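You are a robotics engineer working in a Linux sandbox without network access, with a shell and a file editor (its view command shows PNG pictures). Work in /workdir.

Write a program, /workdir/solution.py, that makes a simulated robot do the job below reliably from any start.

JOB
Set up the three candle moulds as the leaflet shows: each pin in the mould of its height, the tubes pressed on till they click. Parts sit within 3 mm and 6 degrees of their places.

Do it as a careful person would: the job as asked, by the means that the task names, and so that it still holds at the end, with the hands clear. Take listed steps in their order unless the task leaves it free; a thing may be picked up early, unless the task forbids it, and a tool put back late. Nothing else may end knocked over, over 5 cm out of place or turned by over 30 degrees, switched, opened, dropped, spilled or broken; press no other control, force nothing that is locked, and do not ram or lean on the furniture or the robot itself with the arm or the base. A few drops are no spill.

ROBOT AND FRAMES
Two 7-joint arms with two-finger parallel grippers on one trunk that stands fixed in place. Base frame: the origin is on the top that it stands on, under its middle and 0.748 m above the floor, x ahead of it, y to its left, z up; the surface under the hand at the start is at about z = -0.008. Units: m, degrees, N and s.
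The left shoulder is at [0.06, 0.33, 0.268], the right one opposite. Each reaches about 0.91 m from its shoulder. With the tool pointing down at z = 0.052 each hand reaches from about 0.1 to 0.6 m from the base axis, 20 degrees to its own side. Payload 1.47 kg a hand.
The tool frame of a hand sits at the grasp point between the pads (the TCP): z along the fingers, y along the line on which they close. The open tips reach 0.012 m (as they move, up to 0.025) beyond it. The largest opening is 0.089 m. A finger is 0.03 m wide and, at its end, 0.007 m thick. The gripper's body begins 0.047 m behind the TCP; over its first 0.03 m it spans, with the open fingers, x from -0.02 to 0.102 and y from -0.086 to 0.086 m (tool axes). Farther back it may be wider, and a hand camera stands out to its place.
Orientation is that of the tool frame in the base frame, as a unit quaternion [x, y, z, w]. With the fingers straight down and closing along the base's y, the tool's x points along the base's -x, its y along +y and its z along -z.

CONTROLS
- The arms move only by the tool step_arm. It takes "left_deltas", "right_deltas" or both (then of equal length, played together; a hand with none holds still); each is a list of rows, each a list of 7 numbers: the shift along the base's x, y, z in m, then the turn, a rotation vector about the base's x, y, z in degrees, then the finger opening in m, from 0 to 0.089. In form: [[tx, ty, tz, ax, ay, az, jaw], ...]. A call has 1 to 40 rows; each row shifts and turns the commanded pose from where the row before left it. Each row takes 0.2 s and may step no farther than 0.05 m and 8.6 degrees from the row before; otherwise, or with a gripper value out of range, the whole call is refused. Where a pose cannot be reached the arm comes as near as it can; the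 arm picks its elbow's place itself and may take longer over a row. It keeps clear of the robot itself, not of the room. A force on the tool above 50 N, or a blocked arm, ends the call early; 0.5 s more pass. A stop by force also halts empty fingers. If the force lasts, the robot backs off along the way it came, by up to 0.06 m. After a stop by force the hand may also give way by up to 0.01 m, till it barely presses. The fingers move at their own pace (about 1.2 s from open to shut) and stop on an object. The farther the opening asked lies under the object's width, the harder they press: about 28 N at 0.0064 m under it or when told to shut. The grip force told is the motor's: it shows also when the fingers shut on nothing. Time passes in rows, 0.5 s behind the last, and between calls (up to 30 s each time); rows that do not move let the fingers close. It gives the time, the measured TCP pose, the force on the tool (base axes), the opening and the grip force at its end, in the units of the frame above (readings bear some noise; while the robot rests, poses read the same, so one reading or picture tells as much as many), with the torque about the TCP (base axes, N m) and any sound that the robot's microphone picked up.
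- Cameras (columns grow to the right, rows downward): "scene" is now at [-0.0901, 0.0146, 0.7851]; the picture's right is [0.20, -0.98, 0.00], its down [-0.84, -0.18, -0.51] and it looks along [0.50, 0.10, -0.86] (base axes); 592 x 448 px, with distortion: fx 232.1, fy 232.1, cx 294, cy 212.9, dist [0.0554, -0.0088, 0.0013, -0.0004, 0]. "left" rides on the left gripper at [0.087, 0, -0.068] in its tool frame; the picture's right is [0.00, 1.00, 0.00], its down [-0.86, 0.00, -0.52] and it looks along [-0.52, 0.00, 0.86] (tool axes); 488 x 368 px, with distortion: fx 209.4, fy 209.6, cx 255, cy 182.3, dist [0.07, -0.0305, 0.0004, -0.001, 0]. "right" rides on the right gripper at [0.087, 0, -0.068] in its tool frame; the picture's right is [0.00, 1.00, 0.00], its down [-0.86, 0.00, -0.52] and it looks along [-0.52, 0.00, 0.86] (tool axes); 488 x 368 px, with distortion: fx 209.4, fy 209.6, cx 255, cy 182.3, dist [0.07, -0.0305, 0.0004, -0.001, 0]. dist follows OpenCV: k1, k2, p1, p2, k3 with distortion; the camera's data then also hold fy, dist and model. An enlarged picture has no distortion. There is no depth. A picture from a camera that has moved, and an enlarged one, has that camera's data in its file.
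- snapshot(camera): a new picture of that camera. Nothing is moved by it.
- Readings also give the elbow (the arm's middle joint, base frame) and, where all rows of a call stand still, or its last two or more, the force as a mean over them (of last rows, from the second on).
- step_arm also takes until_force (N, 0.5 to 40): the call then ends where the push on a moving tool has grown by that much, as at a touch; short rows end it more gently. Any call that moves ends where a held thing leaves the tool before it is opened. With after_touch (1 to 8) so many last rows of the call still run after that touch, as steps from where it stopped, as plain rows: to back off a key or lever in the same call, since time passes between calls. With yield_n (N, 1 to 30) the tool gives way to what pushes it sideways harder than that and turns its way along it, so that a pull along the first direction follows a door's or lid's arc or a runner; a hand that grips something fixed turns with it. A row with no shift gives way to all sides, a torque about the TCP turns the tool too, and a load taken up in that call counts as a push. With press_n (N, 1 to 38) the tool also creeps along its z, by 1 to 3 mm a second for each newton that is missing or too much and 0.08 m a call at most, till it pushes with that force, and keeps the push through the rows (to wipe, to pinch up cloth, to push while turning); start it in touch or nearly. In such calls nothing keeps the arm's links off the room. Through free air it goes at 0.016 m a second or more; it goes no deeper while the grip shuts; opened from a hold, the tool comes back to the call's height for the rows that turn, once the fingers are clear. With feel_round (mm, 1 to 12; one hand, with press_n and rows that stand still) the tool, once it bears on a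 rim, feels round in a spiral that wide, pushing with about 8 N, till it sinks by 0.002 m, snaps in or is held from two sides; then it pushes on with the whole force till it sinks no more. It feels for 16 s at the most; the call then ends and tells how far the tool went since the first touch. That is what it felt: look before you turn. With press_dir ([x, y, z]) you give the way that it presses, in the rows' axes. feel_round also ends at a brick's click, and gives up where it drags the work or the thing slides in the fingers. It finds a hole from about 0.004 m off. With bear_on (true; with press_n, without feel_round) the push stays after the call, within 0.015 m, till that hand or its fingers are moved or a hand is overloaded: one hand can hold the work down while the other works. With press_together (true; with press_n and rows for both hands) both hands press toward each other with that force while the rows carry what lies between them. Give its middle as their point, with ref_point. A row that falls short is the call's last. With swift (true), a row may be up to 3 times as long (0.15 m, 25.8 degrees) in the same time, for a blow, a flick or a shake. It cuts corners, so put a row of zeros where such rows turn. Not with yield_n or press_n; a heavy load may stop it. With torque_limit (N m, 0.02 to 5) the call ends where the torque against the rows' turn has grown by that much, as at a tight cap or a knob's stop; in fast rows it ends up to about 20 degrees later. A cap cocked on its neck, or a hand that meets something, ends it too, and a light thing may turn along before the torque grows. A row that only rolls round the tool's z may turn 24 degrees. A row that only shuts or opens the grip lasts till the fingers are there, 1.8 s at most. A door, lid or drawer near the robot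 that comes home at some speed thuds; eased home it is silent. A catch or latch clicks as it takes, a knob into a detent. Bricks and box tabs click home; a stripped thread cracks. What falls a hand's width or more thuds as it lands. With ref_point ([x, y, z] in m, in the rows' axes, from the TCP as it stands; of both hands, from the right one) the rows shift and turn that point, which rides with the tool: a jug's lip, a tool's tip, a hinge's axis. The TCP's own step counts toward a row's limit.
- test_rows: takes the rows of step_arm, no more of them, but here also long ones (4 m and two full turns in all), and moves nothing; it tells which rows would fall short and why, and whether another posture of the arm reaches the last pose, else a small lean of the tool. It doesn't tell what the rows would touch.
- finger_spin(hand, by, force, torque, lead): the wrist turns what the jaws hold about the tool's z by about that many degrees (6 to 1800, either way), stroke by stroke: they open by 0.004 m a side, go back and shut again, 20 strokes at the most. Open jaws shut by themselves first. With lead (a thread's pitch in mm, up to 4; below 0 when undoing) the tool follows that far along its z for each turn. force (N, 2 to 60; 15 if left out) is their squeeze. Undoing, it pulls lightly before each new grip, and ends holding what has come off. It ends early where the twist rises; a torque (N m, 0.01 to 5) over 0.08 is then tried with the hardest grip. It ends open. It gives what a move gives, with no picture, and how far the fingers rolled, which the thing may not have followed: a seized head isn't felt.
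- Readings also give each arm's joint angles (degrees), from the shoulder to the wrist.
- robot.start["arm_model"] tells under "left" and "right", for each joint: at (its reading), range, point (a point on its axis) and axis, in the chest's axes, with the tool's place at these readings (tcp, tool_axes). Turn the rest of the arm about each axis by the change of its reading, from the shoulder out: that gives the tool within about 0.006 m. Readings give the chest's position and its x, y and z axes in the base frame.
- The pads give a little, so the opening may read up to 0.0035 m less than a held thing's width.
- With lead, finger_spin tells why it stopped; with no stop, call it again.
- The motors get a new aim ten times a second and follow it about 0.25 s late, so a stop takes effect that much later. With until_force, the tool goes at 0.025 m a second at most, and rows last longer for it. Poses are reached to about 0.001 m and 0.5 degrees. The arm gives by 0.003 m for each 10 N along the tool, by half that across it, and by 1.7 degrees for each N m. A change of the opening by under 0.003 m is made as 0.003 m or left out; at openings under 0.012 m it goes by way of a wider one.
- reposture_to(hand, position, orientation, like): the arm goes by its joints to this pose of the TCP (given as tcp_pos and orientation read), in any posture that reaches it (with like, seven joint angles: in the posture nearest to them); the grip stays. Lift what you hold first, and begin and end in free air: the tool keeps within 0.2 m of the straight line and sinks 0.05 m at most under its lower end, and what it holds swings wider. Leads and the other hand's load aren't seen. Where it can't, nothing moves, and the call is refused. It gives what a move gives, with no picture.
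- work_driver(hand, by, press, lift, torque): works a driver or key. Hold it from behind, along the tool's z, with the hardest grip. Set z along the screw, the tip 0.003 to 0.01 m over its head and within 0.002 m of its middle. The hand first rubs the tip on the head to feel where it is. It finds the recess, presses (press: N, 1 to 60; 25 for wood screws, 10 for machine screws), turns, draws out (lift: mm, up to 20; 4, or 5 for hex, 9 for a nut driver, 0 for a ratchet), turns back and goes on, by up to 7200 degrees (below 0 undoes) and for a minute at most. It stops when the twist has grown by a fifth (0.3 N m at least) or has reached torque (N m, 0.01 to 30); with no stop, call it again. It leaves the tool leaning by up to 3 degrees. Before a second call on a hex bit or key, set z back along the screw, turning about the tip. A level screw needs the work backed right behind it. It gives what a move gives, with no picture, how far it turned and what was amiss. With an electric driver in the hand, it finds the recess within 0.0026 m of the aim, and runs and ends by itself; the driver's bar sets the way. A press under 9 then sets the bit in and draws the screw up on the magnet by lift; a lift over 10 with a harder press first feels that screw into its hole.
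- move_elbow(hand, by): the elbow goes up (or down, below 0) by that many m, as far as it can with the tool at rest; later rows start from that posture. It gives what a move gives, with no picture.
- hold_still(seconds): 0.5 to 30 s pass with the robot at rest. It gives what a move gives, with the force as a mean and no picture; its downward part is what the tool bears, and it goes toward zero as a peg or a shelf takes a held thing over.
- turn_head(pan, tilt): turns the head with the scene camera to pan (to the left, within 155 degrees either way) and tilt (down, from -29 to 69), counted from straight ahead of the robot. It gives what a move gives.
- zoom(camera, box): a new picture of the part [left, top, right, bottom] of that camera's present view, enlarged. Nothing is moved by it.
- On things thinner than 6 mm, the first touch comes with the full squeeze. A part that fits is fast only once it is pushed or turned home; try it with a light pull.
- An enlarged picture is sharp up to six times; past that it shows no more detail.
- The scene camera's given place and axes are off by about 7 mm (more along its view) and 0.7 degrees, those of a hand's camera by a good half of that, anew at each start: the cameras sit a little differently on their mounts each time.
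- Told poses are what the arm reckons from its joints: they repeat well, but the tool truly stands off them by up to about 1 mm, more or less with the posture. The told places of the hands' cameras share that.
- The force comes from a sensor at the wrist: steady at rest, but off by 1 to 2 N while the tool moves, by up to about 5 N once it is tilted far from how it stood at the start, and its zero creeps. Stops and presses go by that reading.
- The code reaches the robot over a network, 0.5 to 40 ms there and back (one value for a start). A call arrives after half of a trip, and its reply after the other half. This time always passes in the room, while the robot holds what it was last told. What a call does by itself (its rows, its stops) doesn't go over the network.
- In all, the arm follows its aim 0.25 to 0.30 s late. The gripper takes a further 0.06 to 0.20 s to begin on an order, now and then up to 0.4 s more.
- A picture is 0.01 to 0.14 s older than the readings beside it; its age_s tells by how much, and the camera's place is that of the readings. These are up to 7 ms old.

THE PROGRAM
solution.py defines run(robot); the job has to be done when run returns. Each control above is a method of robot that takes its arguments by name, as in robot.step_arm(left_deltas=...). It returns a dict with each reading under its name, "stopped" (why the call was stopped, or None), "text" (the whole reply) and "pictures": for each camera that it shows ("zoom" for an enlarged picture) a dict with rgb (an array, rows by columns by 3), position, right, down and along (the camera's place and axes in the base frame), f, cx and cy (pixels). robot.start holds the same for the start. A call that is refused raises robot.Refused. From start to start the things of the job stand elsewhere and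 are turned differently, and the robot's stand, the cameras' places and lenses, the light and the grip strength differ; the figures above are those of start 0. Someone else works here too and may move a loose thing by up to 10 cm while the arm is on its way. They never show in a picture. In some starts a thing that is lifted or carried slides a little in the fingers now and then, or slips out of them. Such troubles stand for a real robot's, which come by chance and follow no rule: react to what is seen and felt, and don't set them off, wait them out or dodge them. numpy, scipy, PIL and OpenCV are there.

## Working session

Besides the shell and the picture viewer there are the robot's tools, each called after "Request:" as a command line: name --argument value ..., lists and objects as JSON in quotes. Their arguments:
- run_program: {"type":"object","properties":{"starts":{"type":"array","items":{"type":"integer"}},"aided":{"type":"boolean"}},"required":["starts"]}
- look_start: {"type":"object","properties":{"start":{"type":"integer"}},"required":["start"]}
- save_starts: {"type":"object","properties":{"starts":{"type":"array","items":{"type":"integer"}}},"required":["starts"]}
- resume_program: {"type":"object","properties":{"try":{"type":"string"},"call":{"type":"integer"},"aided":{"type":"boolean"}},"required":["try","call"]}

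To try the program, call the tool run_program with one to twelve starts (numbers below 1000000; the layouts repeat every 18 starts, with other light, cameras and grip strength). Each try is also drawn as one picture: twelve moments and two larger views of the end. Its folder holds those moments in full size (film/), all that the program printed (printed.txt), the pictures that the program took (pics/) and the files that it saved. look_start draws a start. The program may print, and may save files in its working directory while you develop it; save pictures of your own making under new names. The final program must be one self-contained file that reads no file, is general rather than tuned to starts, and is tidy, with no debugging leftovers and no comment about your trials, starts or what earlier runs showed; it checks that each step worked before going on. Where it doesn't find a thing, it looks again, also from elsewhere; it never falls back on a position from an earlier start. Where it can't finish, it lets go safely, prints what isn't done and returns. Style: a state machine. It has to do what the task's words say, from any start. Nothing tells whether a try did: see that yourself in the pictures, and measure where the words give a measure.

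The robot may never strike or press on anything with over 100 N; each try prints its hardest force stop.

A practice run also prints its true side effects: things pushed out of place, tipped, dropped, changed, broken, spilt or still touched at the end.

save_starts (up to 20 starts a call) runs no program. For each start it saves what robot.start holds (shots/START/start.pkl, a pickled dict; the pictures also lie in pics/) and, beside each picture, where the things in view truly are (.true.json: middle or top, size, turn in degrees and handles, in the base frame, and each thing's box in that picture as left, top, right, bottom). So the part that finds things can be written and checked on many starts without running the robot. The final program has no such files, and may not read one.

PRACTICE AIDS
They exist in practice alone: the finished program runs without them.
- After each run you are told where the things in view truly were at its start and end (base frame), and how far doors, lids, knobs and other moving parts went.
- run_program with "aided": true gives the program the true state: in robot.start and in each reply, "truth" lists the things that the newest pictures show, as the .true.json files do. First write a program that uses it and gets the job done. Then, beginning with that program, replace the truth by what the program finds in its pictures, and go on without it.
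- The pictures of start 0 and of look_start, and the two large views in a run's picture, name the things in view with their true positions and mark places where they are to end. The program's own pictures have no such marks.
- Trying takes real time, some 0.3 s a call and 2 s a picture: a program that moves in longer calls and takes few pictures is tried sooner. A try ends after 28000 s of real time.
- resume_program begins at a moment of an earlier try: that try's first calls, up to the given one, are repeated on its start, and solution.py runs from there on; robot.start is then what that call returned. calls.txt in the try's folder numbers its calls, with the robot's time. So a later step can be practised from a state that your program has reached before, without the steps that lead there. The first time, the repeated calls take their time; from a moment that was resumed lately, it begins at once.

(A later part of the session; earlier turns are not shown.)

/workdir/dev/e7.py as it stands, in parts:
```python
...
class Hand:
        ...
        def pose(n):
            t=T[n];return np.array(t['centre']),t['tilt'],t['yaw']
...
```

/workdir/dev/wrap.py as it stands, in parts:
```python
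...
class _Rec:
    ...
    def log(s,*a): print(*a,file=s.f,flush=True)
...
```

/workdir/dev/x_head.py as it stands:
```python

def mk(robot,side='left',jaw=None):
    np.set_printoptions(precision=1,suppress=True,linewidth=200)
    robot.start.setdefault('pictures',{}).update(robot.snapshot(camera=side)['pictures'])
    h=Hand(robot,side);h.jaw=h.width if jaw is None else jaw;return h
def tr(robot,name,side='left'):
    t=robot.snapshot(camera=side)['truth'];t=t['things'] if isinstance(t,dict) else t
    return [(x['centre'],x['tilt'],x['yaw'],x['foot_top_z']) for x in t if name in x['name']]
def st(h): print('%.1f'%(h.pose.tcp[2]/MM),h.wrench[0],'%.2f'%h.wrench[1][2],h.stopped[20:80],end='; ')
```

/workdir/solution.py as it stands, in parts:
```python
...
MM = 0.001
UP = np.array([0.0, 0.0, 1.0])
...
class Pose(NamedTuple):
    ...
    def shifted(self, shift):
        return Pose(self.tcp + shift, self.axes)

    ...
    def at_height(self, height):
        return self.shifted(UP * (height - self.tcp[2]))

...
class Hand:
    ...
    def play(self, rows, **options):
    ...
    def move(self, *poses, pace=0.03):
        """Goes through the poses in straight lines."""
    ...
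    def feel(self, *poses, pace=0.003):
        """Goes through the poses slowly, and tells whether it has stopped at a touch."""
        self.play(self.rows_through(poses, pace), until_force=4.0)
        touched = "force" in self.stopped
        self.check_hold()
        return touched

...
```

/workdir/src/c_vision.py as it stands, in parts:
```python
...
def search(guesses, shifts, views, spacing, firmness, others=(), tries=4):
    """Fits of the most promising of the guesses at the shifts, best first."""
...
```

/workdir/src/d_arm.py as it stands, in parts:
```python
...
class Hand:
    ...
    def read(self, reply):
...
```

```bash
cd /workdir && dev/L 040_start129 385 436 200; cat dev/wrap.py | head -120
```

```text
 #385 758.2 r repo [352.9 54.8 333.3] yaw -31 [52 -22 4 135 160 0 -79] F [0.1 -0.3 0.1] [0.02 0.01 0.11] w 40.4/27 
 #386 762.2 r repo [369.8 113.4 470.8] yaw -31 [54 -22 2 135 3 0 78] F [0.3 -0.4 -0.2] [0.05 0.0 0.13] w 40.4/26 
 #387 764.4 r repo [279.1 -17.5 257.2] yaw -25 [52 -22 2 135 1 62 79] F [0.6 0.0 -0.5] [0.0 0.08 0.02] w 40.4/27 
 #388 766.1 r repo [196.1 166.2 155.5] yaw -20 [75 13 0 113 0 54 95] F [0.4 -0.5 -0.3] [0.08 0.05 0.01] w 40.4/26 
 #390 769.0 r repo [196.4 166.5 155.7] yaw 80 [71 13 4 113 -1 54 -5] F [0.1 -0.2 -0.5] [0.03 0.01 0.01] w 40.4/27 
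 sight small tube [193.9 166.9 39.4] tilt 0.4 sc 0.81 err [-0.1 -0.1 0.4] ttilt 0 moved [-0.3 0.4 -0.2]
 pin small pin [195.2 166.6 47.4] tilt 2.8 sc 0.38 err [0.2 -0.4 0.4] ttilt 2
 #392 770.7 r repo [194.6 167.3 137.1] yaw 48 [74 14 1 115 -1 51 28] F [0.5 -0.4 -0.5] [0.06 0.07 0.01] w 40.4/26 
 load small cap [193.9 165.8 115.3] tilt 0.4 sc 0.66 err [-1.1 -1.2 -0.7] ttilt 0 spinerr -0.3 in tool [-1.9 0.4 28.7] [0.8 -0. ]
 sight small tube [194. 166.7 39.5] tilt 0.3 sc 0.76 err [-0. -0.3 0.5] ttilt 0 moved [-0.3 0.1 -0. ]
 #394 772.6 r step? [194.3 168.4 115.4] yaw 51 F [0.3 -0.2 -0.2] [0.04 0.03 0.01] w 40.4/26 
 load small cap [193.7 167.2 93.7] tilt 0.2 sc 0.62 err [-0.3 -0.8 -0.3] ttilt 1 spinerr -2.1 in tool [-1.7 0.5 28.6] [0.9 -0.1]
 sight small tube [193.7 166.9 39.6] tilt 0.3 sc 0.79 err [-0.3 -0.1 0.6] ttilt 0 moved [-0.3 0.2 0. ]
 #396 776.1 r step? [194.1 168.3 95.6] yaw 52 F [0.4 -0.2 -0.5] [0.04 0.05 0.02] w 40.4/26 
 load small cap [194. 167.6 74.1] tilt 0.4 sc 0.66 err [-0. -0.4 0.1] ttilt 1 spinerr -1.5 in tool [-1. 0.4 28.5] [0.5 0.1]
 sight small tube [194. 167. 39.6] tilt 0.2 sc 0.62 err [-0. -0. 0.6] ttilt 0 moved [0.2 0.1 0. ]
 #398 778.1 r step? [194.6 168.4 89.7] yaw 52 F [0.6 -0.2 -0.6] [0.02 0.07 0.02] w 40.4/26 TOUCH 
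 #399 779.1 r step [194.5 167.7 89.8] yaw 52 F [0.0 0.4 1.2] [0.06 0.12 0.0] w 40.4/26 
 #400 780.1 r step [194. 168. 89.6] yaw 52 F [0.8 -0.6 3.6] [-0.02 0.14 0.02] w 40.4/27 
 #401 781.1 r step [193.4 167.6 89.5] yaw 52 F [0.7 -0.3 2.3] [-0.03 0.07 0.02] w 40.4/26 
 #402 782.1 r step [193. 166.7 89.5] yaw 52 F [0.6 -0.3 3.4] [0.01 0.13 0.01] w 40.4/27 
 #403 783.0 r step [192.3 166.6 89.4] yaw 52 F [0.8 -0.1 2.5] [-0.04 0.1 0.01] w 40.4/27 
 #404 784.0 r step [191.9 166. 89.3] yaw 52 F [0.8 -0.1 3.6] [-0.02 0.17 0.01] w 40.4/27 
 #405 785.0 r step [190. 164.7 89.2] yaw 52 F [0.2 -0.1 2.4] [0.01 0.1 0.01] w 40.4/26 
 #406 785.8 r step [190.1 164.4 89.2] yaw 52 F [0.4 0.0 0.7] [0.02 0.08 0.01] w 40.4/27 
 #407 787.0 r step? [189.8 164.4 88.8] yaw 52 F [0.6 -0.1 -0.2] [0.04 0.07 0.02] w 40.4/26 TOUCH 
 #408 787.8 r step [189.7 163.6 96. ] yaw 52 F [0.4 -0.3 -1.3] [0.05 0.05 0.01] w 40.4/27 
 load small cap [189.5 163. 74.8] tilt 0.9 sc 0.69 err [-0.5 0. 0.8] ttilt 2 spinerr -1.3 in tool [-0.9 0.1 28.2] [1.4 0.4]
 sight small tube [191.8 165.1 39.6] tilt 0.2 sc 0.32 err [1.8 2.1 -7.4] ttilt 3 moved [-2.1 -1.8 0. ]
 #410 789.5 r step? [192.9 166.9 95.4] yaw 52 F [0.4 -0.1 -0.3] [0.04 0.04 0.02] w 40.4/27 TOUCH 
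 #411 790.5 r step [192.3 166.3 95. ] yaw 52 F [0.2 -0.4 1.8] [0.03 0.07 0.02] w 40.4/26 
 #412 791.5 r step [192.3 166.2 95. ] yaw 52 F [0.3 -0.5 2.0] [0.05 0.08 0.01] w 40.4/27 
 #413 792.4 r step [192.3 166.2 95. ] yaw 52 F [0.3 -0.4 2.0] [0.03 0.09 0.01] w 40.4/26 
 #414 793.4 r step [191.7 165.8 94.9] yaw 52 F [0.6 -0.7 2.3] [0.01 0.06 0.02] w 40.4/26 
 #415 794.4 r step [191.6 165.8 94.9] yaw 52 F [0.6 -0.7 2.2] [0.0 0.06 0.02] w 40.4/26 
 #416 795.4 r step [191.5 165.4 94.8] yaw 52 F [-0.2 0.5 2.1] [0.04 0.12 0.0] w 40.4/26 
 #417 796.4 r step [190.8 165. 94.9] yaw 52 F [0.4 -0.1 2.4] [-0.01 0.08 0.01] w 40.4/26 
 #418 797.3 r step [190.3 164.2 94.8] yaw 52 F [0.2 0.2 2.1] [0.02 0.09 0.0] w 40.4/27 
 #419 798.3 r step [190.4 164.3 94.8] yaw 52 F [0.2 0.2 2.1] [0.01 0.08 0.0] w 40.4/27 
 #420 799.3 r step [189.7 163.4 94.6] yaw 52 F [0.3 0.0 1.8] [0.04 0.09 0.01] w 40.4/26 
 #421 800.1 r step [188.5 162.8 95. ] yaw 52 F [0.4 -0.2 0.4] [0.06 0.06 0.01] w 40.4/26 
 #422 801.2 r step? [189.4 162.7 94.3] yaw 52 F [0.5 -0.2 -1.2] [0.05 0.04 0.01] w 40.4/27 TOUCH 
 #423 802.0 r step [188.5 162.4 96.2] yaw 52 F [0.3 -0.3 -1.3] [0.05 0.04 0.01] w 40.4/26 
 load small cap [188.4 161.9 75.2] tilt 1.5 sc 0.68 err [0.4 -0.1 0.2] ttilt 3 spinerr -0.4 in tool [-1.2 0.1 27.9] [2.7 0.3]
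 sight small tube NOT SEEN moved 
 #425 803.8 r step? [192.5 165.9 96.5] yaw 52 F [0.1 0.0 -0.3] [0.02 0.03 0.01] w 40.4/26 TOUCH 
 #426 804.8 r step [191.4 164.6 96. ] yaw 52 F [-0.2 0.2 1.1] [-0.01 0.09 0.0] w 40.4/26 
 #427 805.7 r step [191.5 164.5 95.9] yaw 52 F [-0.5 0.2 2.0] [0.0 0.13 0.0] w 40.4/27 
 #428 806.7 r step [190.5 163.5 95.4] yaw 52 F [-0.5 0.2 1.5] [-0.03 0.07 0.0] w 40.4/26 
 #429 807.7 r step [190.6 162.5 95.4] yaw 52 F [-0.6 0.3 1.8] [-0.02 0.12 0.0] w 40.4/26 
 #430 808.7 r step [189.5 161.3 94.9] yaw 52 F [-0.6 0.1 1.6] [0.01 0.12 0.0] w 40.4/26 
 #431 809.5 r step [188.7 159.7 94.7] yaw 52 F [0.2 -0.3 -0.5] [0.07 0.05 0.01] w 40.4/26 
 #432 810.6 r step? [188.9 160.9 94.4] yaw 52 F [0.7 -0.1 -1.1] [0.01 0.07 0.01] w 40.4/26 TOUCH 
 #433 811.4 r step [188.8 160.9 96.2] yaw 52 F [0.6 0.0 -1.0] [0.01 0.07 0.01] w 40.4/26 
 load small cap [189.4 160.9 75.1] tilt 2.4 sc 0.69 err [0.4 -0.1 0.1] ttilt 4 spinerr -0.3 in tool [-1.4 0.4 28. ] [5.4 -0. ]
 sight small tube NOT SEEN moved 
 #435 812.3 r step [187.9 159.3 115.4] yaw 52 F [0.2 -0.1 -1.5] [0.02 0.01 0.01] w 40.4/27 
PRINT Setback in MOUNT: the small cap does not go home.
== LET_GO ('cap' 0) t 812.3 cpu 118
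 #436 813.4 r step [187.6 159.3 141.2] yaw 52 F [0.2 -0.2 -1.3] w 40.4/26 


# ======================= development wrapper (never part of the final program)
import pickle as _pk, traceback as _tb, time as _time
np.set_printoptions(precision=1, suppress=True, linewidth=200)
_NAME={'plug':'%s mould plug','tube':'%s mould tube','cap':'%s centring cap','pin':'%s wick pin'}
def _name(k,i): return _NAME[k]%(('short','medium','long') if k=='pin' else SIZES)[i] if k in _NAME else 'mould plate' if k=='plate' else ''
_FAULTS=globals().get('FAULTS')
def R_M(s): return s.state=='MOUNT' and s.job.key[0]=='cap'
class _Rec:
    def __init__(s,robot):
        s.r=robot;s.start=robot.start;s.Refused=robot.Refused;s.f=open('log.txt','w');s.calls=[];s.T={};s.t=0;s.n=0;s.job=None;s.state='';s.quiet=False;s.note(robot.start)
    def log(s,*a): print(*a,file=s.f,flush=True)
    def note(s,r):
        t=r.get('truth')
        if t: s.T.update({x['name']:dict(x,n=s.n) for x in (t['things'] if isinstance(t,dict) else t)})
    def pack(s,r):
        r=dict(r);r['pictures']={c:dict(p,rgb=cv2.imencode('.png',p['rgb'])[1]) for c,p in r.get('pictures',{}).items()};return r
    def err(s,t):
        if t is None: return 'None'
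        x=s.T.get(_name(*t.key));o=f'{t} {t.middle/MM} tilt {angle(t.axis,UP):.1f} sc {t.score:.2f}'
        if x and x['n']>=s.n-1:
            o+=f" err {(t.middle-x['centre'])/MM} ttilt {x['tilt']}"
            if t.kind=='cap': o+=f" spinerr {wrap(heading(t.axes[:,0])-x['yaw'],180):.1f}"
        return o
    def __getattr__(s,m):
        def call(**k):
            s.n+=1
            try: r=(_FAULTS and _FAULTS(s,m,k)) or getattr(s.r,m)(**k)
            except s.Refused as e:
                s.calls.append((m,k,str(e)));s.log(f'  #{s.n} REFUSED',m,np.round(k.get('position',0),3).tolist(),np.round(k.get('like',0)),e);raise
            s.calls.append((m,k,s.pack(r) if m=='zoom' else {a:b for a,b in r.items() if a!='pictures'}));s.note(r);s.t=r.get('time_s',s.t)
            h=k.get('hand') or k.get('camera') or ('left' if 'left_deltas' in k else 'right' if 'right_deltas' in k else s.job.hand.side)
            known=('tcp_pos','orientation','wrist_force','moment','grip_width','gripper_force','joint angles','elbow','chest','head pan','pictures','text','truth','time_s','stopped','joints allow','mean force','stops so','of its own')
            x={a:b for a,b in r.items() if not any(q in a for q in known)} or ''
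            if m=='zoom': s.log(f'  #{s.n} zoom',h[0],x)
            else: s.log(f"  #{s.n} {s.t}",h[0],m[:4]+'?'*('until_force' in k),np.array(r[h+'_tcp_pos'])/MM,'yaw %.0f'%heading(Rotation.from_quat(r[h+'_orientation']).as_matrix()[:,0]),np.round(r[h+'_joint angles']).astype(int) if m[0]=='r' else '','F',r[h+'_wrist_force'],r[h+'_moment'] if R_M(s) else '','w %.1f/%.0f'%(r[h+'_grip_width']/MM,r[h+'_gripper_force']),'TOUCH' if 'changed by as' in (r['stopped'] or '') else (r['stopped'] or '')[11:85],x)
            return r
        return call
def run(robot):
    R=_Rec(robot)
    def hook(owner,name,after=None,before=None):
        f=owner[name] if isinstance(owner,dict) else getattr(owner,name)
        f=getattr(f,'orig',f)
        def g(*a,**k):
            if before: before(*a,**k)
            r=f(*a,**k)
            if after: after(r,*a,**k)
            return r
        g.orig=f
        if isinstance(owner,dict): owner[name]=g
        else: setattr(owner,name,g)
    def enter(j,n): R.state=n;n!='CHOOSE' and R.log('==',n,j.key,'t',R.t,'cpu %.0f'%_time.process_time())
    for st in State:
        if st is not State.DONE: hook(Job,st.name.lower(),before=lambda j,n=st.name:enter(j,n))
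    hook(Bench,'sight',lambda r,b,t,*a,**k:R.quiet or R.log('    sight',R.err(r) if r else f'{t} NOT SEEN','moved',(r.middle-t.middle)/MM if r else ''))
    hook(globals(),'sight_load',lambda r,h,v:R.log('    load',R.err(h.load),'in tool',h.held.foot/MM,np.degrees(h.held.axis[:2])))
    hook(globals(),'standing_pin',lambda r,*a:(r.score>.12 or R.state=='MOUNT') and R.log('    pin',R.err(r)))
    hook(Bench,'candidates',lambda r,b,keys,*a:[R.log('    cand',R.err(p),'new' if b.is_new(p) else '') for k in keys for p in [q for q in r if q.key==k][:1 if len(keys)>1 else 5]])
    hook(Bench,'study',lambda r,b,t,v:(setattr(R,'quiet',False),R.log('    study',R.err(r))),before=lambda *a:setattr(R,'quiet',True))
    hook(Bench,'move_plate',lambda r,b,p:R.log('    plate',R.err(p),'yaw %.1f scale %.3f table %.1f'%(heading(p.axes[:,0]),p.scale,b.table/MM),[(x['size'][0]/.28,x['foot_top_z'],x['yaw']) for n,x in R.T.items() if n=='mould plate']))
    hook(Job,'calibrate',lambda r,j,h:R.log('    mount error',h.mount_error[:3]/MM,np.degrees(h.mount_error[3:])))
    hook(Job,'best_grasp',lambda r,j,p:R.state=='PICK' and r[1] and R.log('    grasp cost %.2f spare %.0f'%(r[0],(r[2].opening-r[2].width)/MM)))
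    hook(Hand,'release',before=lambda h:R.log('    release %.1f high'%((h.load.foot[2]-R.job.bench.place(*h.held.key).foot[2])/MM)))
    globals()['print']=lambda *a,**k:(__import__('builtins').print(*a,**k) if k else (__import__('builtins').print(f'[{R.n}]',*a),R.log('PRINT',*a),(lambda e:e is None or isinstance(e,Trouble) or R.log('UNEXPECTED',_tb.format_exc()))(__import__('sys').exc_info()[1])))
    try:
        R.job=Job(R);R.job.run()
        if R.T:
            R.note(robot.snapshot(camera='scene'));p=R.T['mould plate'];s=p['size'][0]/.28;A=attitude(p['yaw']);out=[]
            for k,i in KEYS:
                x=R.T.get(_name(k,i))
                if x: out.append(f"{k}{i}{((np.array(x['centre'])-p['centre'])@A/MM-[(i-1)*92*s,0,0])[:2].round().astype(int)}z{(x['foot_top_z'][0]-p['foot_top_z'][0])/MM-s*(10+dict(plug=0,pin=7,tube=7,cap=TUBE_LENGTH[i]-1)[k]):.0f}t{x['tilt']}"+(f"y{wrap(x['yaw']-p['yaw'],180):.0f}" if k=='cap' else ''))
            R.log('END',*out)
    except Exception:
        R.log(_tb.format_exc());print('CRASH',_tb.format_exc()[-600:])
    finally:
        _pk.dump(dict(start=R.pack(robot.start),calls=R.calls),open('rec.pkl','wb'))
```

```bash
cd /workdir && grep -n "77[68]\.[0-9]" runs/040_start129/calls.txt | cut -c1-200; cat dev/f_drop2.py; cat src/a_base.py | sed -n 1,88p; sed -n 296,312p src/f_job.py
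```

```text
402:402 776.1 s step_arm
403:403 776.1 s zoom
404:404 778.1 s step_arm

_RNG=None;_DONE=set();DROP_P=dict(plug=.35,pin=.8,tube=.35,cap=.5)
def FAULTS(R,m,k):
    global _RNG
    if _RNG is None: _RNG=np.random.default_rng(int(R.start['left_tcp_pos'][0]*1e4+R.start['pictures']['left']['f']*100))
    j=R.job
    if m!='reposture_to' or R.state!='MOUNT' or k['hand']!=j.hand.side or not j.hand.held or j.key in _DONE: return
    h=j.hand
    if length(flat(h.pose.tcp-k['position']))<.1 or length(flat(j.bench.place(*j.key).foot-k['position']))>.03 or k['position'][2]>.26: return
    _DONE.add(j.key)
    if _RNG.uniform()>DROP_P[j.key[0]]: return
    f=_RNG.uniform(.88,1);q=h.joints*(1-f)+f*np.radians(k['like']);p=h.arm.forward(q)[0]
    R.r.reposture_to(hand=h.side,position=p.tcp.tolist(),like=np.degrees(q).tolist(),orientation=Rotation.from_matrix(p.axes).as_quat().tolist())
    R.r.step_arm(**{h.side+'_deltas':[[0]*6+[h.width+.012]]})
    R.log('FAULT drop',j.key,p.tcp/MM)
    return R.r.step_arm(**{h.side+'_deltas':[[0]*6+[h.jaw]]})
"""Sets up three candle moulds on their plate: plugs, pins, tubes, caps.

The parts are found by matching their outlines to the edges in the hand
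cameras' pictures. A state machine takes one part after the other from where
it lies to its place, and looks again before and after every contact.
"""
import collections
import contextlib
import copy
import enum
import functools
import itertools
from typing import NamedTuple

import cv2
import numpy as np
from scipy.spatial import cKDTree
from scipy.spatial.transform import Rotation

MM = 0.001
UP = np.array([0.0, 0.0, 1.0])


# ---------------------------------------------------------------- geometry

def length(v):
    return float(np.linalg.norm(v))


def unit(v):
    return np.asarray(v, float) / max(length(v), 1e-12)


def flat(v):
    """The level part of a vector."""
    return np.asarray(v, float) * [1, 1, 0]


def turn(axis, degrees):
    """The matrix of a turn about an axis."""
    return cv2.Rodrigues(unit(axis) * np.radians(degrees))[0]


def rotation_vector(matrix):
    return Rotation.from_matrix(matrix).as_rotvec()


def angle(a, b):
    """The angle between two vectors, in degrees."""
    return float(np.degrees(np.arccos(np.clip(unit(a) @ unit(b), -1, 1))))


def turn_between(first, second):
    """The turn from one set of axes to another, as a rotation vector in degrees."""
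    return np.degrees(rotation_vector(second @ first.T))


def swing(a, b):
    """The shortest turn that takes direction a to direction b."""
    return turn(np.cross(a, b), angle(a, b))


def heading(v):
    return float(np.degrees(np.arctan2(v[1], v[0])))


def wrap(degrees, period=360.0):
    return (degrees + period / 2) % period - period / 2


def attitude(yaw, lean=0.0):
    """Axes whose z leans from upright towards the heading yaw."""
    return turn(UP, yaw) @ turn([0, 1, 0], lean)


def pointing_down(yaw, tilt=0.0):
    """Tool axes with the camera's side towards yaw; a tilt raises that side."""
    return turn(UP, yaw) @ turn([1, 0, 0], 180) @ turn([0, 1, 0], tilt)


def grid(*axes):
    """All combinations of the values given for each coordinate, one a row."""
    return np.stack(np.meshgrid(*axes, indexing="ij"), -1).reshape(-1, len(axes)).astype(float)


def steps(low, high, step):
    """Even steps from low to high, none longer than step."""
    return np.linspace(low, high, int(np.ceil(abs(high - low) / step - 1e-9)) + 1)
        if not undone:
            return State.FINAL_CHECK
        step = [key for key in undone if key[0] == undone[0][0]]
        missing = sorted((key for key in step if key not in bench.parts), key=lambda key: self.setbacks[key])
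        step = [key for key in step if key in bench.parts]
        if missing and not (step and missing[0] in self.sought):
            self.key = missing[0]
            return State.FIND
        pressed = step[0][0] == "tube"
        placed = [key for key in step if bench.sits(bench.parts[key], 2.4 if pressed else 1) and self.rejections[key] < 3]
        if placed:
            self.key, self.hand = placed[0], self.nearer(bench.parts[placed[0]].foot)
            return State.PRESS if pressed else State.VERIFY
        self.key = min(step, key=self.rank)
        return State.PICK

    def rank(self, key):
```

```bash
cd /workdir && cat > dev/x_jam.py <<'E'

def run(robot):
    h=mk(robot,'right',0.0)
    print(tr(robot,'small','right'),tr(robot,'short','right'))
    for i in range(10):
        h.play([np.r_[0,0,-1.2*MM,0,0,0],np.zeros(6)]);st(h);print()
        if h.wrench[0][2]>16: break
    print(tr(robot,'small','right'),tr(robot,'short','right'))
E
cat src/[a-e]*.py dev/x_head.py dev/x_jam.py > solution.py
```

```text
(no output)
```

Request:
resume_program --try "040_start129" --call 404 --aided true

```text
start 129: the program ran to its end; ended at 788 s after 15 calls; force stops 0; side effects: cm cap0 is still touched; picture: runs/041_start129/film.png
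truly, at the start (base frame, m): mould plate middle [0.254, 0.099, 0.006], turned -49.0 degrees; small mould plug middle [0.364, 0.371, 0.012], turned -96.0 degrees; small centring cap middle [0.229, -0.302, 0.008], turned -95.0 degrees; medium mould plug middle [0.356, 0.294, 0.012], turned -96.0 degrees; medium wick pin middle [0.268, 0.449, 0.042], turned -96.0 degrees; medium centring cap middle [0.236, -0.22, 0.008], turned -95.0 degrees; large mould plug middle [0.372, 0.447, 0.012], turned -96.0 degrees; long wick pin middle [0.262, 0.381, 0.049], turned -96.0 degrees; large centring cap middle [0.243, -0.138, 0.008], turned -95.0 degrees; small mould tube middle [0.295, -0.286, 0.018], turned -29.0 degrees; medium mould tube middle [0.341, -0.146, 0.034], turned -95.0 degrees; large mould tube middle [0.334, -0.228, 0.041], turned -95.0 degrees; leaflet middle [0.564, 0.143, 0.13], turned -92.0 degrees; yellow t-shirt middle [0.525, -0.336, 0.032], its own corners (two of the hem, then the upper outer ends) [[0.426, -0.359, 0.001], [0.517, -0.371, -0.001], [0.587, -0.413, 0.002], [0.499, -0.238, -0.001]], the middle of its top edge [0.622, -0.304, 0.008], 23% lying open; tube tray middle [0.285, -0.224, 0.003], turned -95.0 degrees
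truly, at the end (base frame, m): mould plate middle [0.254, 0.099, 0.006], turned -49.0 degrees; small mould plug middle [0.194, 0.168, 0.018], turned -92.0 degrees; short wick pin middle [0.195, 0.169, 0.047], turned -121.0 degrees; small centring cap middle [0.195, 0.17, 0.065], turned -48.0 degrees; medium mould plug middle [0.254, 0.099, 0.018], turned -91.0 degrees; medium wick pin middle [0.229, 0.076, 0.019], turned -34.0 degrees; medium centring cap middle [0.236, -0.22, 0.008], turned -95.0 degrees; large mould plug middle [0.314, 0.031, 0.018], turned -16.0 degrees; large centring cap middle [0.243, -0.138, 0.008], turned -95.0 degrees; small mould tube middle [0.194, 0.169, 0.039], turned -116.0 degrees; medium mould tube middle [0.341, -0.146, 0.034], turned -95.0 degrees; large mould tube middle [0.314, 0.031, 0.054], turned -73.0 degrees; plug tray middle [0.32, 0.376, 0.007], turned -96.0 degrees; leaflet middle [0.564, 0.143, 0.13], turned -92.0 degrees; creased cotton square middle [0.489, 0.836, 0.138], its own corners [[0.324, 0.999, 0.139], [0.296, 0.735, 0.138], [0.638, 0.688, 0.141], [0.666, 0.953, 0.139]], 100% lying open; iron middle [0.137, 0.867, 0.213], turned -95.0 degrees
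[([0.194, 0.167, 0.018], 0, -91.0, [0.007, 0.028]), ([0.195, 0.168, 0.068], 1, -48.0, [0.061, 0.076]), ([0.194, 0.167, 0.039], 0, -116.0, [0.014, 0.064])] [([0.194, 0.167, 0.047], 1, -121.0, [0.014, 0.08])]
89.6 [ 0.7 -0.9  1.8] 0.02 ; 
89.4 [ 0.1 -0.2  3.3] 0.01 ; 
88.9 [ 0.4 -1.   4. ] 0.02 ; 
88.4 [ 0.3 -0.5  4.1] 0.01 ; 
87.4 [ 0.2 -0.4  4.8] 0.02 ; 
86.6 [ 0.9 -0.7  5.7] 0.02 ; 
86.4 [ 0.8 -1.5  8.2] 0.02 ; 
86.3 [ 0.1 -2.1 10. ] 0.02 ; 
86.3 [ 0.  -2.4 11.6] 0.01 ; 
86.2 [-0.2 -3.4 13.3] 0.01 ; 
[([0.194, 0.168, 0.018], 1, -92.0, [0.007, 0.028]), ([0.195, 0.17, 0.065], 10, -48.0, [0.055, 0.075]), ([0.194, 0.169, 0.039], 1, -116.0, [0.014, 0.064])] [([0.195, 0.169, 0.047], 3, -121.0, [0.014, 0.079])]
```

```bash
cd /workdir && cat > dev/capstats.py <<'E'
import re,glob,sys
import numpy as np
for d in sorted(glob.glob('/workdir/runs/0*')):
    if not any(d.split('/')[-1].startswith(p) for p in sys.argv[1:]): continue
    try: L=open(d+'/log.txt').read()
    except: continue
    for blk in re.split(r'\n(?===)',L):
        if not blk.startswith("== MOUNT ('cap'"): continue
        lines=blk.split('\n')
        idx=[i for i,l in enumerate(lines) if 'TOUCH' in l]
        if not idx: continue
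        i=idx[0]
        le=[l for l in lines[:i] if 'load' in l][-1:];se=[l for l in lines[:i] if 'sight' in l][-1:]
        def err(l):
            m=re.search(r'err \[([^\]]*)\]',l[0]) if l else None
            return np.array(m.group(1).split(),float)[:2] if m else np.full(2,np.nan)
        seq=[]
        for l in lines[i-1:]:
            m=re.search(r'#(\d+).*step\?? \[([^\]]*)\].*F \[([^\]]*)\] \[([^\]]*)\]',l)
            if m: seq.append((np.array(m.group(2).split(),float),np.array(m.group(3).split(','),float),np.array(m.group(4).split(','),float),m.group(1)))
            if 'release' in l: break
        if len(seq)<3: continue
        p0=seq[0][0];zl=seq[-1][0][2]
        print(d.split('/')[-1][:3],d.split('start')[-1],blk[17],'#'+seq[0][3],'off',(err(se)-err(le)).round(1),' '.join('%.1f/%.1f/%.0f'%(np.hypot(*(p-p0)[:2]),p[2]-zl,f[2]) for p,f,t,_ in seq[:12]))
E
python dev/capstats.py 036 038 039 040
```

```text
036 100 1 #421 off [0.3 0.7] 0.0/6.6/-0 0.1/5.4/-0 0.3/4.4/-0 0.2/3.4/-0 0.2/1.3/-0 0.2/1.3/-0 0.1/0.0/0
036 101 0 #468 off [ 0.7 -0.3] 0.0/-23.3/0 0.3/-23.4/2 0.2/-23.4/2 0.9/-23.7/4 0.4/-23.6/4 0.6/-23.3/2 1.5/-23.3/3 1.4/-23.3/3 2.3/-23.3/3 2.5/-23.4/4 2.6/-23.4/3 3.2/-23.3/3
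036 102 2 #440 off [1.1 0.8] 0.0/2.5/0 0.2/2.5/4 0.1/2.4/2 0.1/2.3/3 0.1/1.4/2 0.2/1.4/1 0.4/1.3/3 0.3/1.3/3 0.3/1.3/3 0.2/0.9/4 0.8/0.4/1 0.6/0.3/3
036 84 1 #384 off [-0.2  0.3] 0.0/5.9/-0 0.3/5.0/0 0.3/4.8/2 1.7/2.3/-0 0.9/1.5/-0 0.9/1.5/-0 0.2/0.0/1
036 84 0 #417 off [ 0.1 -0.2] 0.0/5.9/0 1.1/4.9/-0 1.4/3.8/-0 1.5/2.5/-0 2.6/0.5/0 3.0/0.5/1 2.3/0.0/1
036 98 1 #462 off [-0.2  1.1] 0.0/4.8/-1 0.9/4.4/2 1.9/2.9/-0 1.5/2.8/2 1.3/2.6/4 2.6/0.9/-2 2.5/1.2/-0 2.8/0.0/-1
036 98 2 #495 off [1.4 1.2] 0.0/7.6/0 0.1/7.3/2 1.4/6.0/-1 1.2/5.2/-0 1.0/3.0/-0 0.9/3.2/-0 0.9/0.0/0
038 107 0 #393 off [0.2 1.2] 0.0/7.9/1 1.3/7.0/0 1.5/5.7/1 1.3/3.7/1 1.3/3.7/1 1.5/0.0/1
038 107 1 #437 off [-1.   0.9] 0.0/7.4/1 0.2/5.4/1 0.4/4.0/0 0.3/3.1/0 0.3/3.2/0 0.2/0.0/1
038 108 2 #428 off [0.  0.9] 0.0/6.0/-0 0.1/4.6/-0 1.6/3.5/0 1.2/2.6/0 1.3/1.6/0 1.2/2.5/-0 0.7/0.0/0
038 109 1 #385 off [-0.3  0.4] 0.0/6.8/0 0.4/6.3/2 0.9/5.0/0 1.7/3.6/-0 2.6/2.7/0 2.5/2.6/0 2.7/0.0/0
038 109 2 #417 off [1.2 0.7] 0.0/6.4/0 0.2/5.4/0 0.3/5.4/3 0.4/5.4/4 1.3/5.2/3 1.5/5.2/3 2.4/2.8/-0 1.9/2.3/1 2.7/2.7/1 2.1/0.0/1
038 110 2 #443 off [1.  0.3] 0.0/7.0/-0 0.2/6.0/-0 0.4/5.5/2 1.3/3.7/-0 1.1/2.6/-0 1.0/2.8/-0 0.9/0.0/0
038 110 0 #476 off [-1.2  0.8] 0.0/5.6/-0 0.5/5.2/2 0.1/3.8/-0 0.5/2.8/-0 0.6/1.5/-0 0.8/1.6/-0 1.5/0.0/0
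038 111 0 #400 off [0.5 0.8] 0.0/5.5/-0 0.1/5.2/-0 0.2/3.3/-1 1.4/2.1/-0 1.4/0.9/-1 1.4/1.1/-1 2.0/0.0/-0
038 112 1 #474 off [-0.2  0.5] 0.0/6.5/0 0.2/5.3/0 0.2/4.3/0 1.1/3.0/0 1.3/0.4/0 1.3/0.6/0 1.1/0.0/1
038 115 0 #378 off [0.2 0. ] 0.0/7.4/1 1.5/5.9/-0 1.1/5.0/-1 1.0/4.1/-0 0.9/4.0/5 1.1/4.0/2 1.6/3.8/3 2.3/3.5/3 2.3/3.5/3 2.9/1.0/-1 3.4/1.2/-1 2.5/0.0/-0
038 116 2 #441 off [0.7 0.7] 0.0/7.1/1 1.1/6.1/0 1.0/5.0/-0 1.5/2.5/0 2.3/2.9/0 1.7/0.0/1
038 117 0 #377 off [0.8 1.1] 0.0/7.4/1 0.2/7.2/3 0.4/7.0/3 0.4/6.5/3 0.6/5.5/0 0.6/4.1/0 0.3/2.8/0 0.1/2.7/0 0.6/0.0/1
038 117 1 #411 off [-0.2  0.4] 0.0/6.5/0 0.0/6.1/1 0.6/3.8/0 0.3/2.8/0 0.4/1.8/0 0.3/1.9/0 1.0/0.0/1
039 120 2 #725 off [ 0.2 -0.1] 0.0/6.5/0 0.1/6.4/2 1.2/4.7/-0 1.2/4.0/0 0.5/2.4/-0 0.5/2.5/-0 0.2/0.0/0
039 121 1 #584 off [0.1 0.8] 0.0/6.4/-0 0.1/5.3/-0 0.2/3.6/-0 0.1/2.7/-0 0.3/1.4/1 0.2/1.4/-0 0.4/0.0/-0
039 122 2 #724 off [ 0.3 -1. ] 0.0/-24.6/0 0.2/-24.6/2 0.7/-24.6/2 1.1/-24.3/3 1.1/-24.3/3 1.3/-24.3/4 1.3/-24.3/3 1.3/-24.3/3 1.3/-24.3/3 1.3/-24.3/3 2.8/-24.7/2 2.5/-24.7/4
039 122 2 #880 off [ 0.3 -0.6] 0.0/1.0/0 0.5/0.7/2 0.6/0.7/3 0.5/0.8/3 0.6/0.8/4 2.3/0.8/4 2.3/0.8/4 3.0/0.8/3 3.3/0.8/4 4.8/0.8/3 5.4/1.2/0 4.7/0.0/1
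039 125 0 #611 off [1.  0.4] 0.0/6.6/1 0.1/6.6/4 1.1/6.3/3 1.0/6.2/4 1.0/6.1/4 1.3/4.8/1 1.4/3.6/1 1.1/2.6/1 1.9/1.2/1 1.8/1.2/1 1.5/0.0/2
039 125 2 #672 off [ 0.6 -0.9] 0.0/6.9/-0 0.2/6.9/2 1.0/5.7/-0 1.0/4.6/-1 1.6/2.5/-0 1.6/2.5/-0 1.5/0.0/0
040 121 2 #808 off [1. 0.] 0.0/2.8/0 0.6/2.7/2 0.5/2.7/2 0.8/2.9/5 0.7/2.9/3 0.6/2.9/3 1.2/3.1/4 0.9/3.1/0 1.5/3.0/3 1.4/3.0/2 1.5/3.0/4 1.4/3.0/2
040 126 2 #825 off [nan nan] 0.0/5.9/0 0.3/5.0/-0 0.1/4.0/-0 0.3/2.6/-0 1.0/0.6/0 0.9/0.6/0 1.0/0.0/0
040 127 0 #439 off [ 0.5 -0.8] 0.0/6.8/-1 0.1/6.1/-0 0.2/6.1/2 0.9/5.1/3 0.9/5.0/3 1.4/4.1/-0 1.4/2.5/-0 1.9/2.5/-1 1.6/0.0/-0
040 127 2 #614 off [ 0.6 -0.3] 0.0/4.3/-0 0.1/3.9/2 0.2/3.6/2 1.3/1.9/-0 1.3/2.0/-0 0.9/0.0/0
040 128 2 #742 off [0.4 0.5] 0.0/6.2/1 1.2/6.0/-0 1.2/4.8/-0 2.6/3.6/-0 3.1/1.7/-0 3.1/1.7/-0 2.7/0.0/1
040 129 0 #398 off [0.  0.4] 0.0/-25.7/-1 0.7/-25.6/1 0.7/-25.8/4 1.4/-25.9/2 2.3/-25.9/3 2.9/-26.0/2 3.6/-26.1/4 5.9/-26.2/2 6.0/-26.2/1 6.2/-26.6/-0 6.9/-19.4/-1 2.3/-20.0/-0
```

```bash
cd /workdir && cat > dev/capbias.py <<'E'
import re,glob,sys
import numpy as np
np.set_printoptions(precision=2,suppress=True)
for kind in ('cap','tube','plug'):
  R=[]
  for d in sorted(glob.glob('/workdir/runs/0*')):
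    if not any(d.split('/')[-1].startswith(p) for p in sys.argv[1:]): continue
    try: L=open(d+'/log.txt').read()
    except: continue
    for blk in re.split(r'\n(?===)',L):
        if not blk.startswith("== MOUNT ('%s'"%kind): continue
        lines=blk.split('\n')
        idx=[i for i,l in enumerate(lines) if 'TOUCH' in l]
        if not idx: continue
        i=idx[0]
        le=[l for l in lines[:i] if 'load' in l][-1:];se=[l for l in lines[:i] if 'sight' in l][-1:]
        def err(l):
            m=re.search(r'err \[([^\]]*)\]',l[0]) if l else None
            return np.array(m.group(1).split(),float) if m else np.full(3,np.nan)
        yaw=np.radians(float(re.search(r'yaw (-?\d+)',lines[i]).group(1)))
        A=np.array([[np.cos(yaw),np.sin(yaw),0],[np.sin(yaw),-np.cos(yaw),0],[0,0,1]])
        n=sum(' step' in l for l in lines[i:])
        R.append(np.r_[A@err(le),A@err(se),n])
  R=np.array(R);print(kind,len(R))
  for name,S in (('all',R),('smooth',R[R[:,6]<=4]),('rough',R[R[:,6]>4]),('bad',R[R[:,6]>12])):
    o=S[:,:3]-S[:,3:6]
    print(name,len(S),'load',np.nanmean(S[:,:3],0),np.nanstd(S[:,:3],0),'base',np.nanmean(S[:,3:6],0),np.nanstd(S[:,3:6],0),'diff',np.nanmean(o,0),np.nanstd(o,0))
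E
python dev/capbias.py 034 035 036 037 038 039 040 2>&1 | grep -v Warn; dev/L 036_start101 462 490 150; dev/L 040_start121 802 830 150
```

```text
  print(name,len(S),'load',np.nanmean(S[:,:3],0),np.nanstd(S[:,:3],0),'base',np.nanmean(S[:,3:6],0),np.nanstd(S[:,3:6],0),'diff',np.nanmean(o,0),np.nanstd(o,0))
  var = nanvar(a, axis=axis, dtype=dtype, out=out, ddof=ddof,
cap 125
all 125 load [-0.56  0.02 -0.22] [0.6  0.51 0.81] base [0.02 0.08 0.17] [0.54 0.49 0.41] diff [-0.58 -0.06 -0.39] [0.53 0.4  0.79]
smooth 85 load [-0.55 -0.   -0.1 ] [0.62 0.5  0.72] base [-0.06  0.1   0.16] [0.52 0.5  0.44] diff [-0.48 -0.1  -0.26] [0.53 0.39 0.63]
rough 40 load [-0.58  0.08 -0.47] [0.54 0.52 0.95] base [0.22 0.04 0.19] [0.55 0.44 0.35] diff [-0.79  0.04 -0.67] [0.48 0.39 0.99]
bad 8 load [-0.7   0.05 -0.62] [0.45 0.57 1.76] base [-0.06  0.21  0.27] [0.32 0.61 0.45] diff [-0.64 -0.16 -0.9 ] [0.51 0.32 1.89]
tube 119
all 119 load [-0.01  0.02  0.17] [0.52 0.48 0.52] base [0.5  0.07 0.74] [0.53 0.5  0.44] diff [-0.52 -0.05 -0.57] [0.4  0.45 0.59]
smooth 90 load [-0.04 -0.02  0.18] [0.54 0.49 0.54] base [0.48 0.06 0.72] [0.53 0.49 0.47] diff [-0.52 -0.07 -0.54] [0.41 0.43 0.64]
rough 29 load [0.06 0.11 0.14] [0.45 0.45 0.46] base [0.57 0.11 0.8 ] [0.55 0.54 0.32] diff [-0.52  0.   -0.66] [0.37 0.49 0.41]
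bad 5 load [0.43 0.05 0.2 ] [0.59 0.43 0.68] base [0.78 0.31 0.78] [0.76 0.31 0.44] diff [-0.35 -0.26 -0.58] [0.28 0.38 0.46]
plug 132
all 132 load [-1.01  0.07 -0.82] [0.59 0.4  0.64] base [nan nan nan] [nan nan nan] diff [nan nan nan] [nan nan nan]
smooth 0 load [nan nan nan] [nan nan nan] base [nan nan nan] [nan nan nan] diff [nan nan nan] [nan nan nan]
rough 132 load [-1.01  0.07 -0.82] [0.59 0.4  0.64] base [nan nan nan] [nan nan nan] diff [nan nan nan] [nan nan nan]
bad 0 load [nan nan nan] [nan nan nan] base [nan nan nan] [nan nan nan] diff [nan nan nan] [nan nan nan]
 #462 841.0 r repo [165.2 215.5 140.7] yaw -38 [80 21 -1 104 0 55 116] F [1.1 -1.3 -0.6] [0.23 0.15 0.01] w 41.9/26 
 load small cap [164.2 216.1 121.1] tilt 0.6 sc 0.67 err [-0.8 0.1 0.1] ttilt 0 spinerr -0.2 in tool [-1.2 0.2 27.3] [0.5 -0.2]
 sight small tube [165.2 214.9 41.8] tilt 0.2 sc 0.80 err [0.2 -0.1 0.8] ttilt 0 moved [0.1 -0.2 0. ]
 #464 842.8 r step? [166.1 213.6 116.8] yaw -33 F [0.9 -1.1 -0.3] [0.19 0.11 0.02] w 41.9/26 
 load small cap [165.9 214.5 97.6] tilt 0.8 sc 0.64 err [-0.1 0.5 0.6] ttilt 1 spinerr -0.6 in tool [-0.8 -0.5 26.8] [-0.1 0.2]
 sight small tube [165.4 215.2 41.9] tilt 0.1 sc 0.78 err [0.4 0.2 0.9] ttilt 0 moved [0.1 0.2 0. ]
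 #466 846.6 r step? [166. 215.3 97.7] yaw -32 F [1.1 -0.8 -0.5] [0.17 0.12 0.0] w 41.9/26 
 load small cap [165.3 216. 78.3] tilt 0.5 sc 0.67 err [-0.7 1. 0.3] ttilt 0 spinerr -0.2 in tool [-0.9 -0.2 27. ] [-0.6 -0.2]
 sight small tube [164. 214.7 41.9] tilt 0.3 sc 0.52 err [-0. 0.7 -0.1] ttilt 3 moved [-1.4 -0.5 0.1]
 #468 848.6 r step? [165.5 213.7 94.4] yaw -33 F [0.8 -0.4 0.5] [0.19 0.12 0.01] w 41.9/26 TOUCH 
 #469 849.6 r step [165.7 213.9 94.3] yaw -33 F [1.0 -0.5 1.8] [0.17 0.13 0.01] w 41.9/26 
 #470 850.5 r step [165.6 213.9 94.3] yaw -33 F [0.9 -0.4 2.2] [0.17 0.12 0.01] w 41.9/26 
 #471 851.4 r step [165.8 214.5 94. ] yaw -33 F [1.4 -0.6 3.5] [0.13 0.11 0.02] w 41.9/27 
 #472 852.4 r step [165.3 214. 94.1] yaw -33 F [1.3 -0.4 3.7] [0.14 0.15 0.01] w 41.9/26 
 #473 853.3 r step [164.9 213.6 94.4] yaw -33 F [0.8 0.2 1.9] [0.19 0.17 0.0] w 41.9/26 
 #474 854.3 r step [164.2 213. 94.4] yaw -33 F [1.1 0.0 3.1] [0.15 0.18 0.01] w 41.9/27 
 #475 855.2 r step [164.3 212.9 94.4] yaw -33 F [1.2 0.0 3.1] [0.14 0.17 0.01] w 41.9/27 
 #476 856.1 r step [163.5 212.6 94.4] yaw -33 F [1.4 -0.5 3.1] [0.19 0.19 0.02] w 41.9/26 
 #477 857.1 r step [163.2 212.7 94.3] yaw -33 F [1.9 -1.2 3.5] [0.13 0.17 0.02] w 41.9/26 
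 #478 858.0 r step [163.1 212.8 94.3] yaw -33 F [1.7 -1.2 3.3] [0.15 0.16 0.01] w 41.9/27 
 #479 859.0 r step [162.8 212. 94.4] yaw -33 F [1.3 -0.8 3.0] [0.18 0.17 0.02] w 41.9/26 
 #480 859.9 r step [162.5 212.1 94.4] yaw -33 F [1.7 -1.4 3.3] [0.13 0.14 0.02] w 41.9/26 
 #481 860.8 r step [162.4 212.1 94.4] yaw -33 F [1.7 -1.2 3.2] [0.12 0.16 0.02] w 41.9/27 
 #482 861.8 r step [161.8 211.4 94.4] yaw -33 F [1.1 -0.5 1.8] [0.19 0.15 0.01] w 41.9/26 
 #483 862.7 r step [161.6 211.5 94.3] yaw -33 F [1.6 -1.4 3.2] [0.16 0.11 0.02] w 41.9/26 
 #484 863.7 r step [161.4 211.5 94.3] yaw -33 F [1.6 -1.3 3.3] [0.14 0.14 0.02] w 41.9/27 
 #485 864.6 r step [161.4 211.5 94.3] yaw -33 F [1.5 -1.4 3.2] [0.16 0.14 0.02] w 41.9/26 
 #486 865.5 r step [161.3 211.5 94.3] yaw -33 F [1.4 -1.4 3.3] [0.16 0.13 0.02] w 41.9/26 
 #487 866.5 r step [161.3 211.5 94.3] yaw -33 F [1.3 -1.4 3.2] [0.16 0.13 0.01] w 41.9/26 
 #488 867.4 r step [160.3 210.5 94.7] yaw -33 F [1.2 -1.2 1.7] [0.27 0.16 0.01] w 41.9/26 
 #489 868.4 r step [160.5 211.8 94.3] yaw -33 F [1.4 -1.3 2.7] [0.21 0.18 0.01] w 41.9/27 
 #490 869.3 r step [160. 211.8 94.3] yaw -33 F [1.8 -1.8 3.3] [0.19 0.18 0.01] w 41.9/26 
 #802 1875.6 r repo [202.6 62.6 166.5] yaw 43 [68 -5 2 134 0 52 27] F [0.3 -0.2 -0.3] [0.0 0.04 0.0] w 54.8/27 
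 load large cap [201.6 62.2 147.8] tilt 1.3 sc 0.70 err [-0.4 -0.8 -0.2] ttilt 0 spinerr -0.1 in tool [-1.1 -0.4 26.4] [1.1 -0.1]
 sight large tube [201.7 60.8 53.2] tilt 0.0 sc 0.75 err [0.7 -0.2 0.2] ttilt 0 moved [-0.9 -2.1 -0. ]
 #804 1877.4 r step? [202.9 60.8 143. ] yaw 43 F [0.4 -0.3 -0.6] [0.0 0.05 0.0] w 54.8/27 
 load large cap [201.9 60.7 124.6] tilt 0.3 sc 0.71 err [-1.1 -0.3 -0.4] ttilt 1 spinerr -0.1 in tool [-1.4 -0.5 26.1] [1.3 0.1]
 sight large tube [201.2 60.5 53.2] tilt 0.1 sc 0.79 err [0.2 -0.5 0.2] ttilt 0 moved [-0.5 -0.3 -0. ]
 #806 1881.2 r step? [202. 61.1 123.4] yaw 43 F [0.4 -0.1 -0.5] [-0.02 0.05 0.0] w 54.8/27 
 load large cap [201.4 60.4 105.2] tilt 0.2 sc 0.72 err [-0.6 -0.6 0.2] ttilt 1 spinerr -0.3 in tool [-1.4 0.1 25.9] [1.1 -0.1]
 sight large tube [201.4 60.4 53.2] tilt 0.1 sc 0.76 err [0.4 -0.6 0.2] ttilt 0 moved [0.3 -0.1 -0. ]
 #808 1883.5 r step? [202.2 61.6 114.5] yaw 43 F [0.4 -0.5 0.2] [-0.02 0.05 0.0] w 54.8/27 TOUCH 
 #809 1884.5 r step [202.5 61.1 114.4] yaw 43 F [0.1 0.6 2.0] [0.06 -0.01 0.02] w 54.8/27 
 #810 1885.4 r step [202.5 61.2 114.4] yaw 43 F [0.0 0.2 2.3] [0.06 -0.01 0.01] w 54.8/27 
 #811 1886.3 r step [202.8 62.1 114.6] yaw 43 F [-0.5 -1.8 5.4] [-0.05 0.05 -0.02] w 54.8/27 
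 #812 1887.2 r step [202.8 61.9 114.6] yaw 43 F [-0.2 -0.8 3.1] [0.02 0.02 0.0] w 54.8/27 
 #813 1888.1 r step [202.7 61.9 114.6] yaw 43 F [-0.2 -0.8 3.2] [0.02 0.02 0.0] w 54.8/26 
 #814 1889.1 r step [203.1 62.4 114.8] yaw 43 F [-1.0 -1.7 4.2] [-0.07 0.08 0.0] w 54.8/27 
 #815 1890.0 r step [202.9 62.1 114.8] yaw 43 F [0.0 -0.6 0.4] [0.0 0.03 0.0] w 54.8/27 
 #816 1890.9 r step [203.5 62.4 114.7] yaw 43 F [-1.3 -1.5 2.7] [-0.02 0.1 0.0] w 54.8/27 
 #817 1891.8 r step [203.3 62.5 114.7] yaw 43 F [-0.6 -1.5 2.4] [-0.03 0.04 0.0] w 54.8/27 
 #818 1892.8 r step [203.3 62.6 114.7] yaw 43 F [-0.7 -2.2 4.4] [-0.07 0.05 -0.01] w 54.8/27 
 #819 1893.7 r step [203.2 62.6 114.7] yaw 43 F [-0.5 -1.6 2.3] [-0.04 0.01 0.0] w 54.8/27 
 #820 1894.6 r step [203.2 62.6 114.7] yaw 43 F [-0.4 -1.5 2.4] [-0.04 0.02 0.0] w 54.8/27 
 #821 1895.5 r step [203.7 62.5 114.8] yaw 43 F [-1.9 -1.3 4.2] [-0.03 0.12 0.01] w 54.8/27 
 #822 1896.5 r step [203.5 62.6 114.8] yaw 43 F [-0.7 -1.3 2.4] [-0.03 0.05 0.0] w 54.8/27 
 #823 1897.4 r step [203.5 62.6 114.8] yaw 43 F [-0.8 -1.3 2.4] [-0.02 0.02 0.0] w 54.8/27 
 #824 1898.3 r step [203.5 62.6 114.8] yaw 43 F [-0.6 -1.3 2.4] [-0.02 0.04 0.0] w 54.8/26 
 #825 1899.2 r step [204. 62.5 114.8] yaw 43 F [-2.0 -1.2 4.2] [-0.02 0.12 0.0] w 54.8/27 
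 #826 1900.2 r step [203.7 62.7 114.8] yaw 43 F [-0.7 -1.1 2.4] [-0.02 0.05 0.0] w 54.8/26 
 #827 1901.1 r step [203.7 62.7 114.8] yaw 43 F [-0.8 -1.2 2.4] [-0.01 0.04 0.0] w 54.8/27 
 #828 1902.0 r step [204.2 63.2 115.1] yaw 43 F [-1.5 -1.9 4.8] [-0.04 0.09 -0.01] w 54.8/27 
 #829 1902.9 r step [204.4 62.5 115.1] yaw 43 F [-0.4 -0.3 2.2] [0.03 0.05 0.01] w 54.8/27 
 #830 1903.8 r step [204.3 62.7 115.1] yaw 43 F [-0.4 -0.4 2.3] [0.02 0.06 0.0] w 54.8/27 
```

```bash
cd /workdir && cat > dev/x_jam.py <<'E'

def run(robot):
    h=mk(robot,'right',0.0)
    p=h.pose
    def T(): print([(x[0],x[1]) for x in tr(robot,'small','right')[1:]+tr(robot,'short','right')])
    h.move(p.shifted(UP*6*MM),pace=.01);st(h);T()
    for dx,dy in ((0,0),(-.6,-.4),(-1.2,-.8),(-1.8,-1.2),(.6,.4),(1.2,.8),(-1.2,.6),(0,-1.4)):
        q=p.shifted(np.array([dx,dy,0])*MM)
        h.feel(q.shifted(UP*6*MM),q.shifted(-UP*11*MM),pace=.002);print((dx,dy),(h.pose.tcp-p.tcp)/MM,end=' ');st(h)
        h.move(h.pose.at_height(p.tcp[2]+6*MM),pace=.01);st(h);T()
E
cat src/[a-e]*.py dev/x_head.py dev/x_jam.py > solution.py
```

```text
(no output)
```

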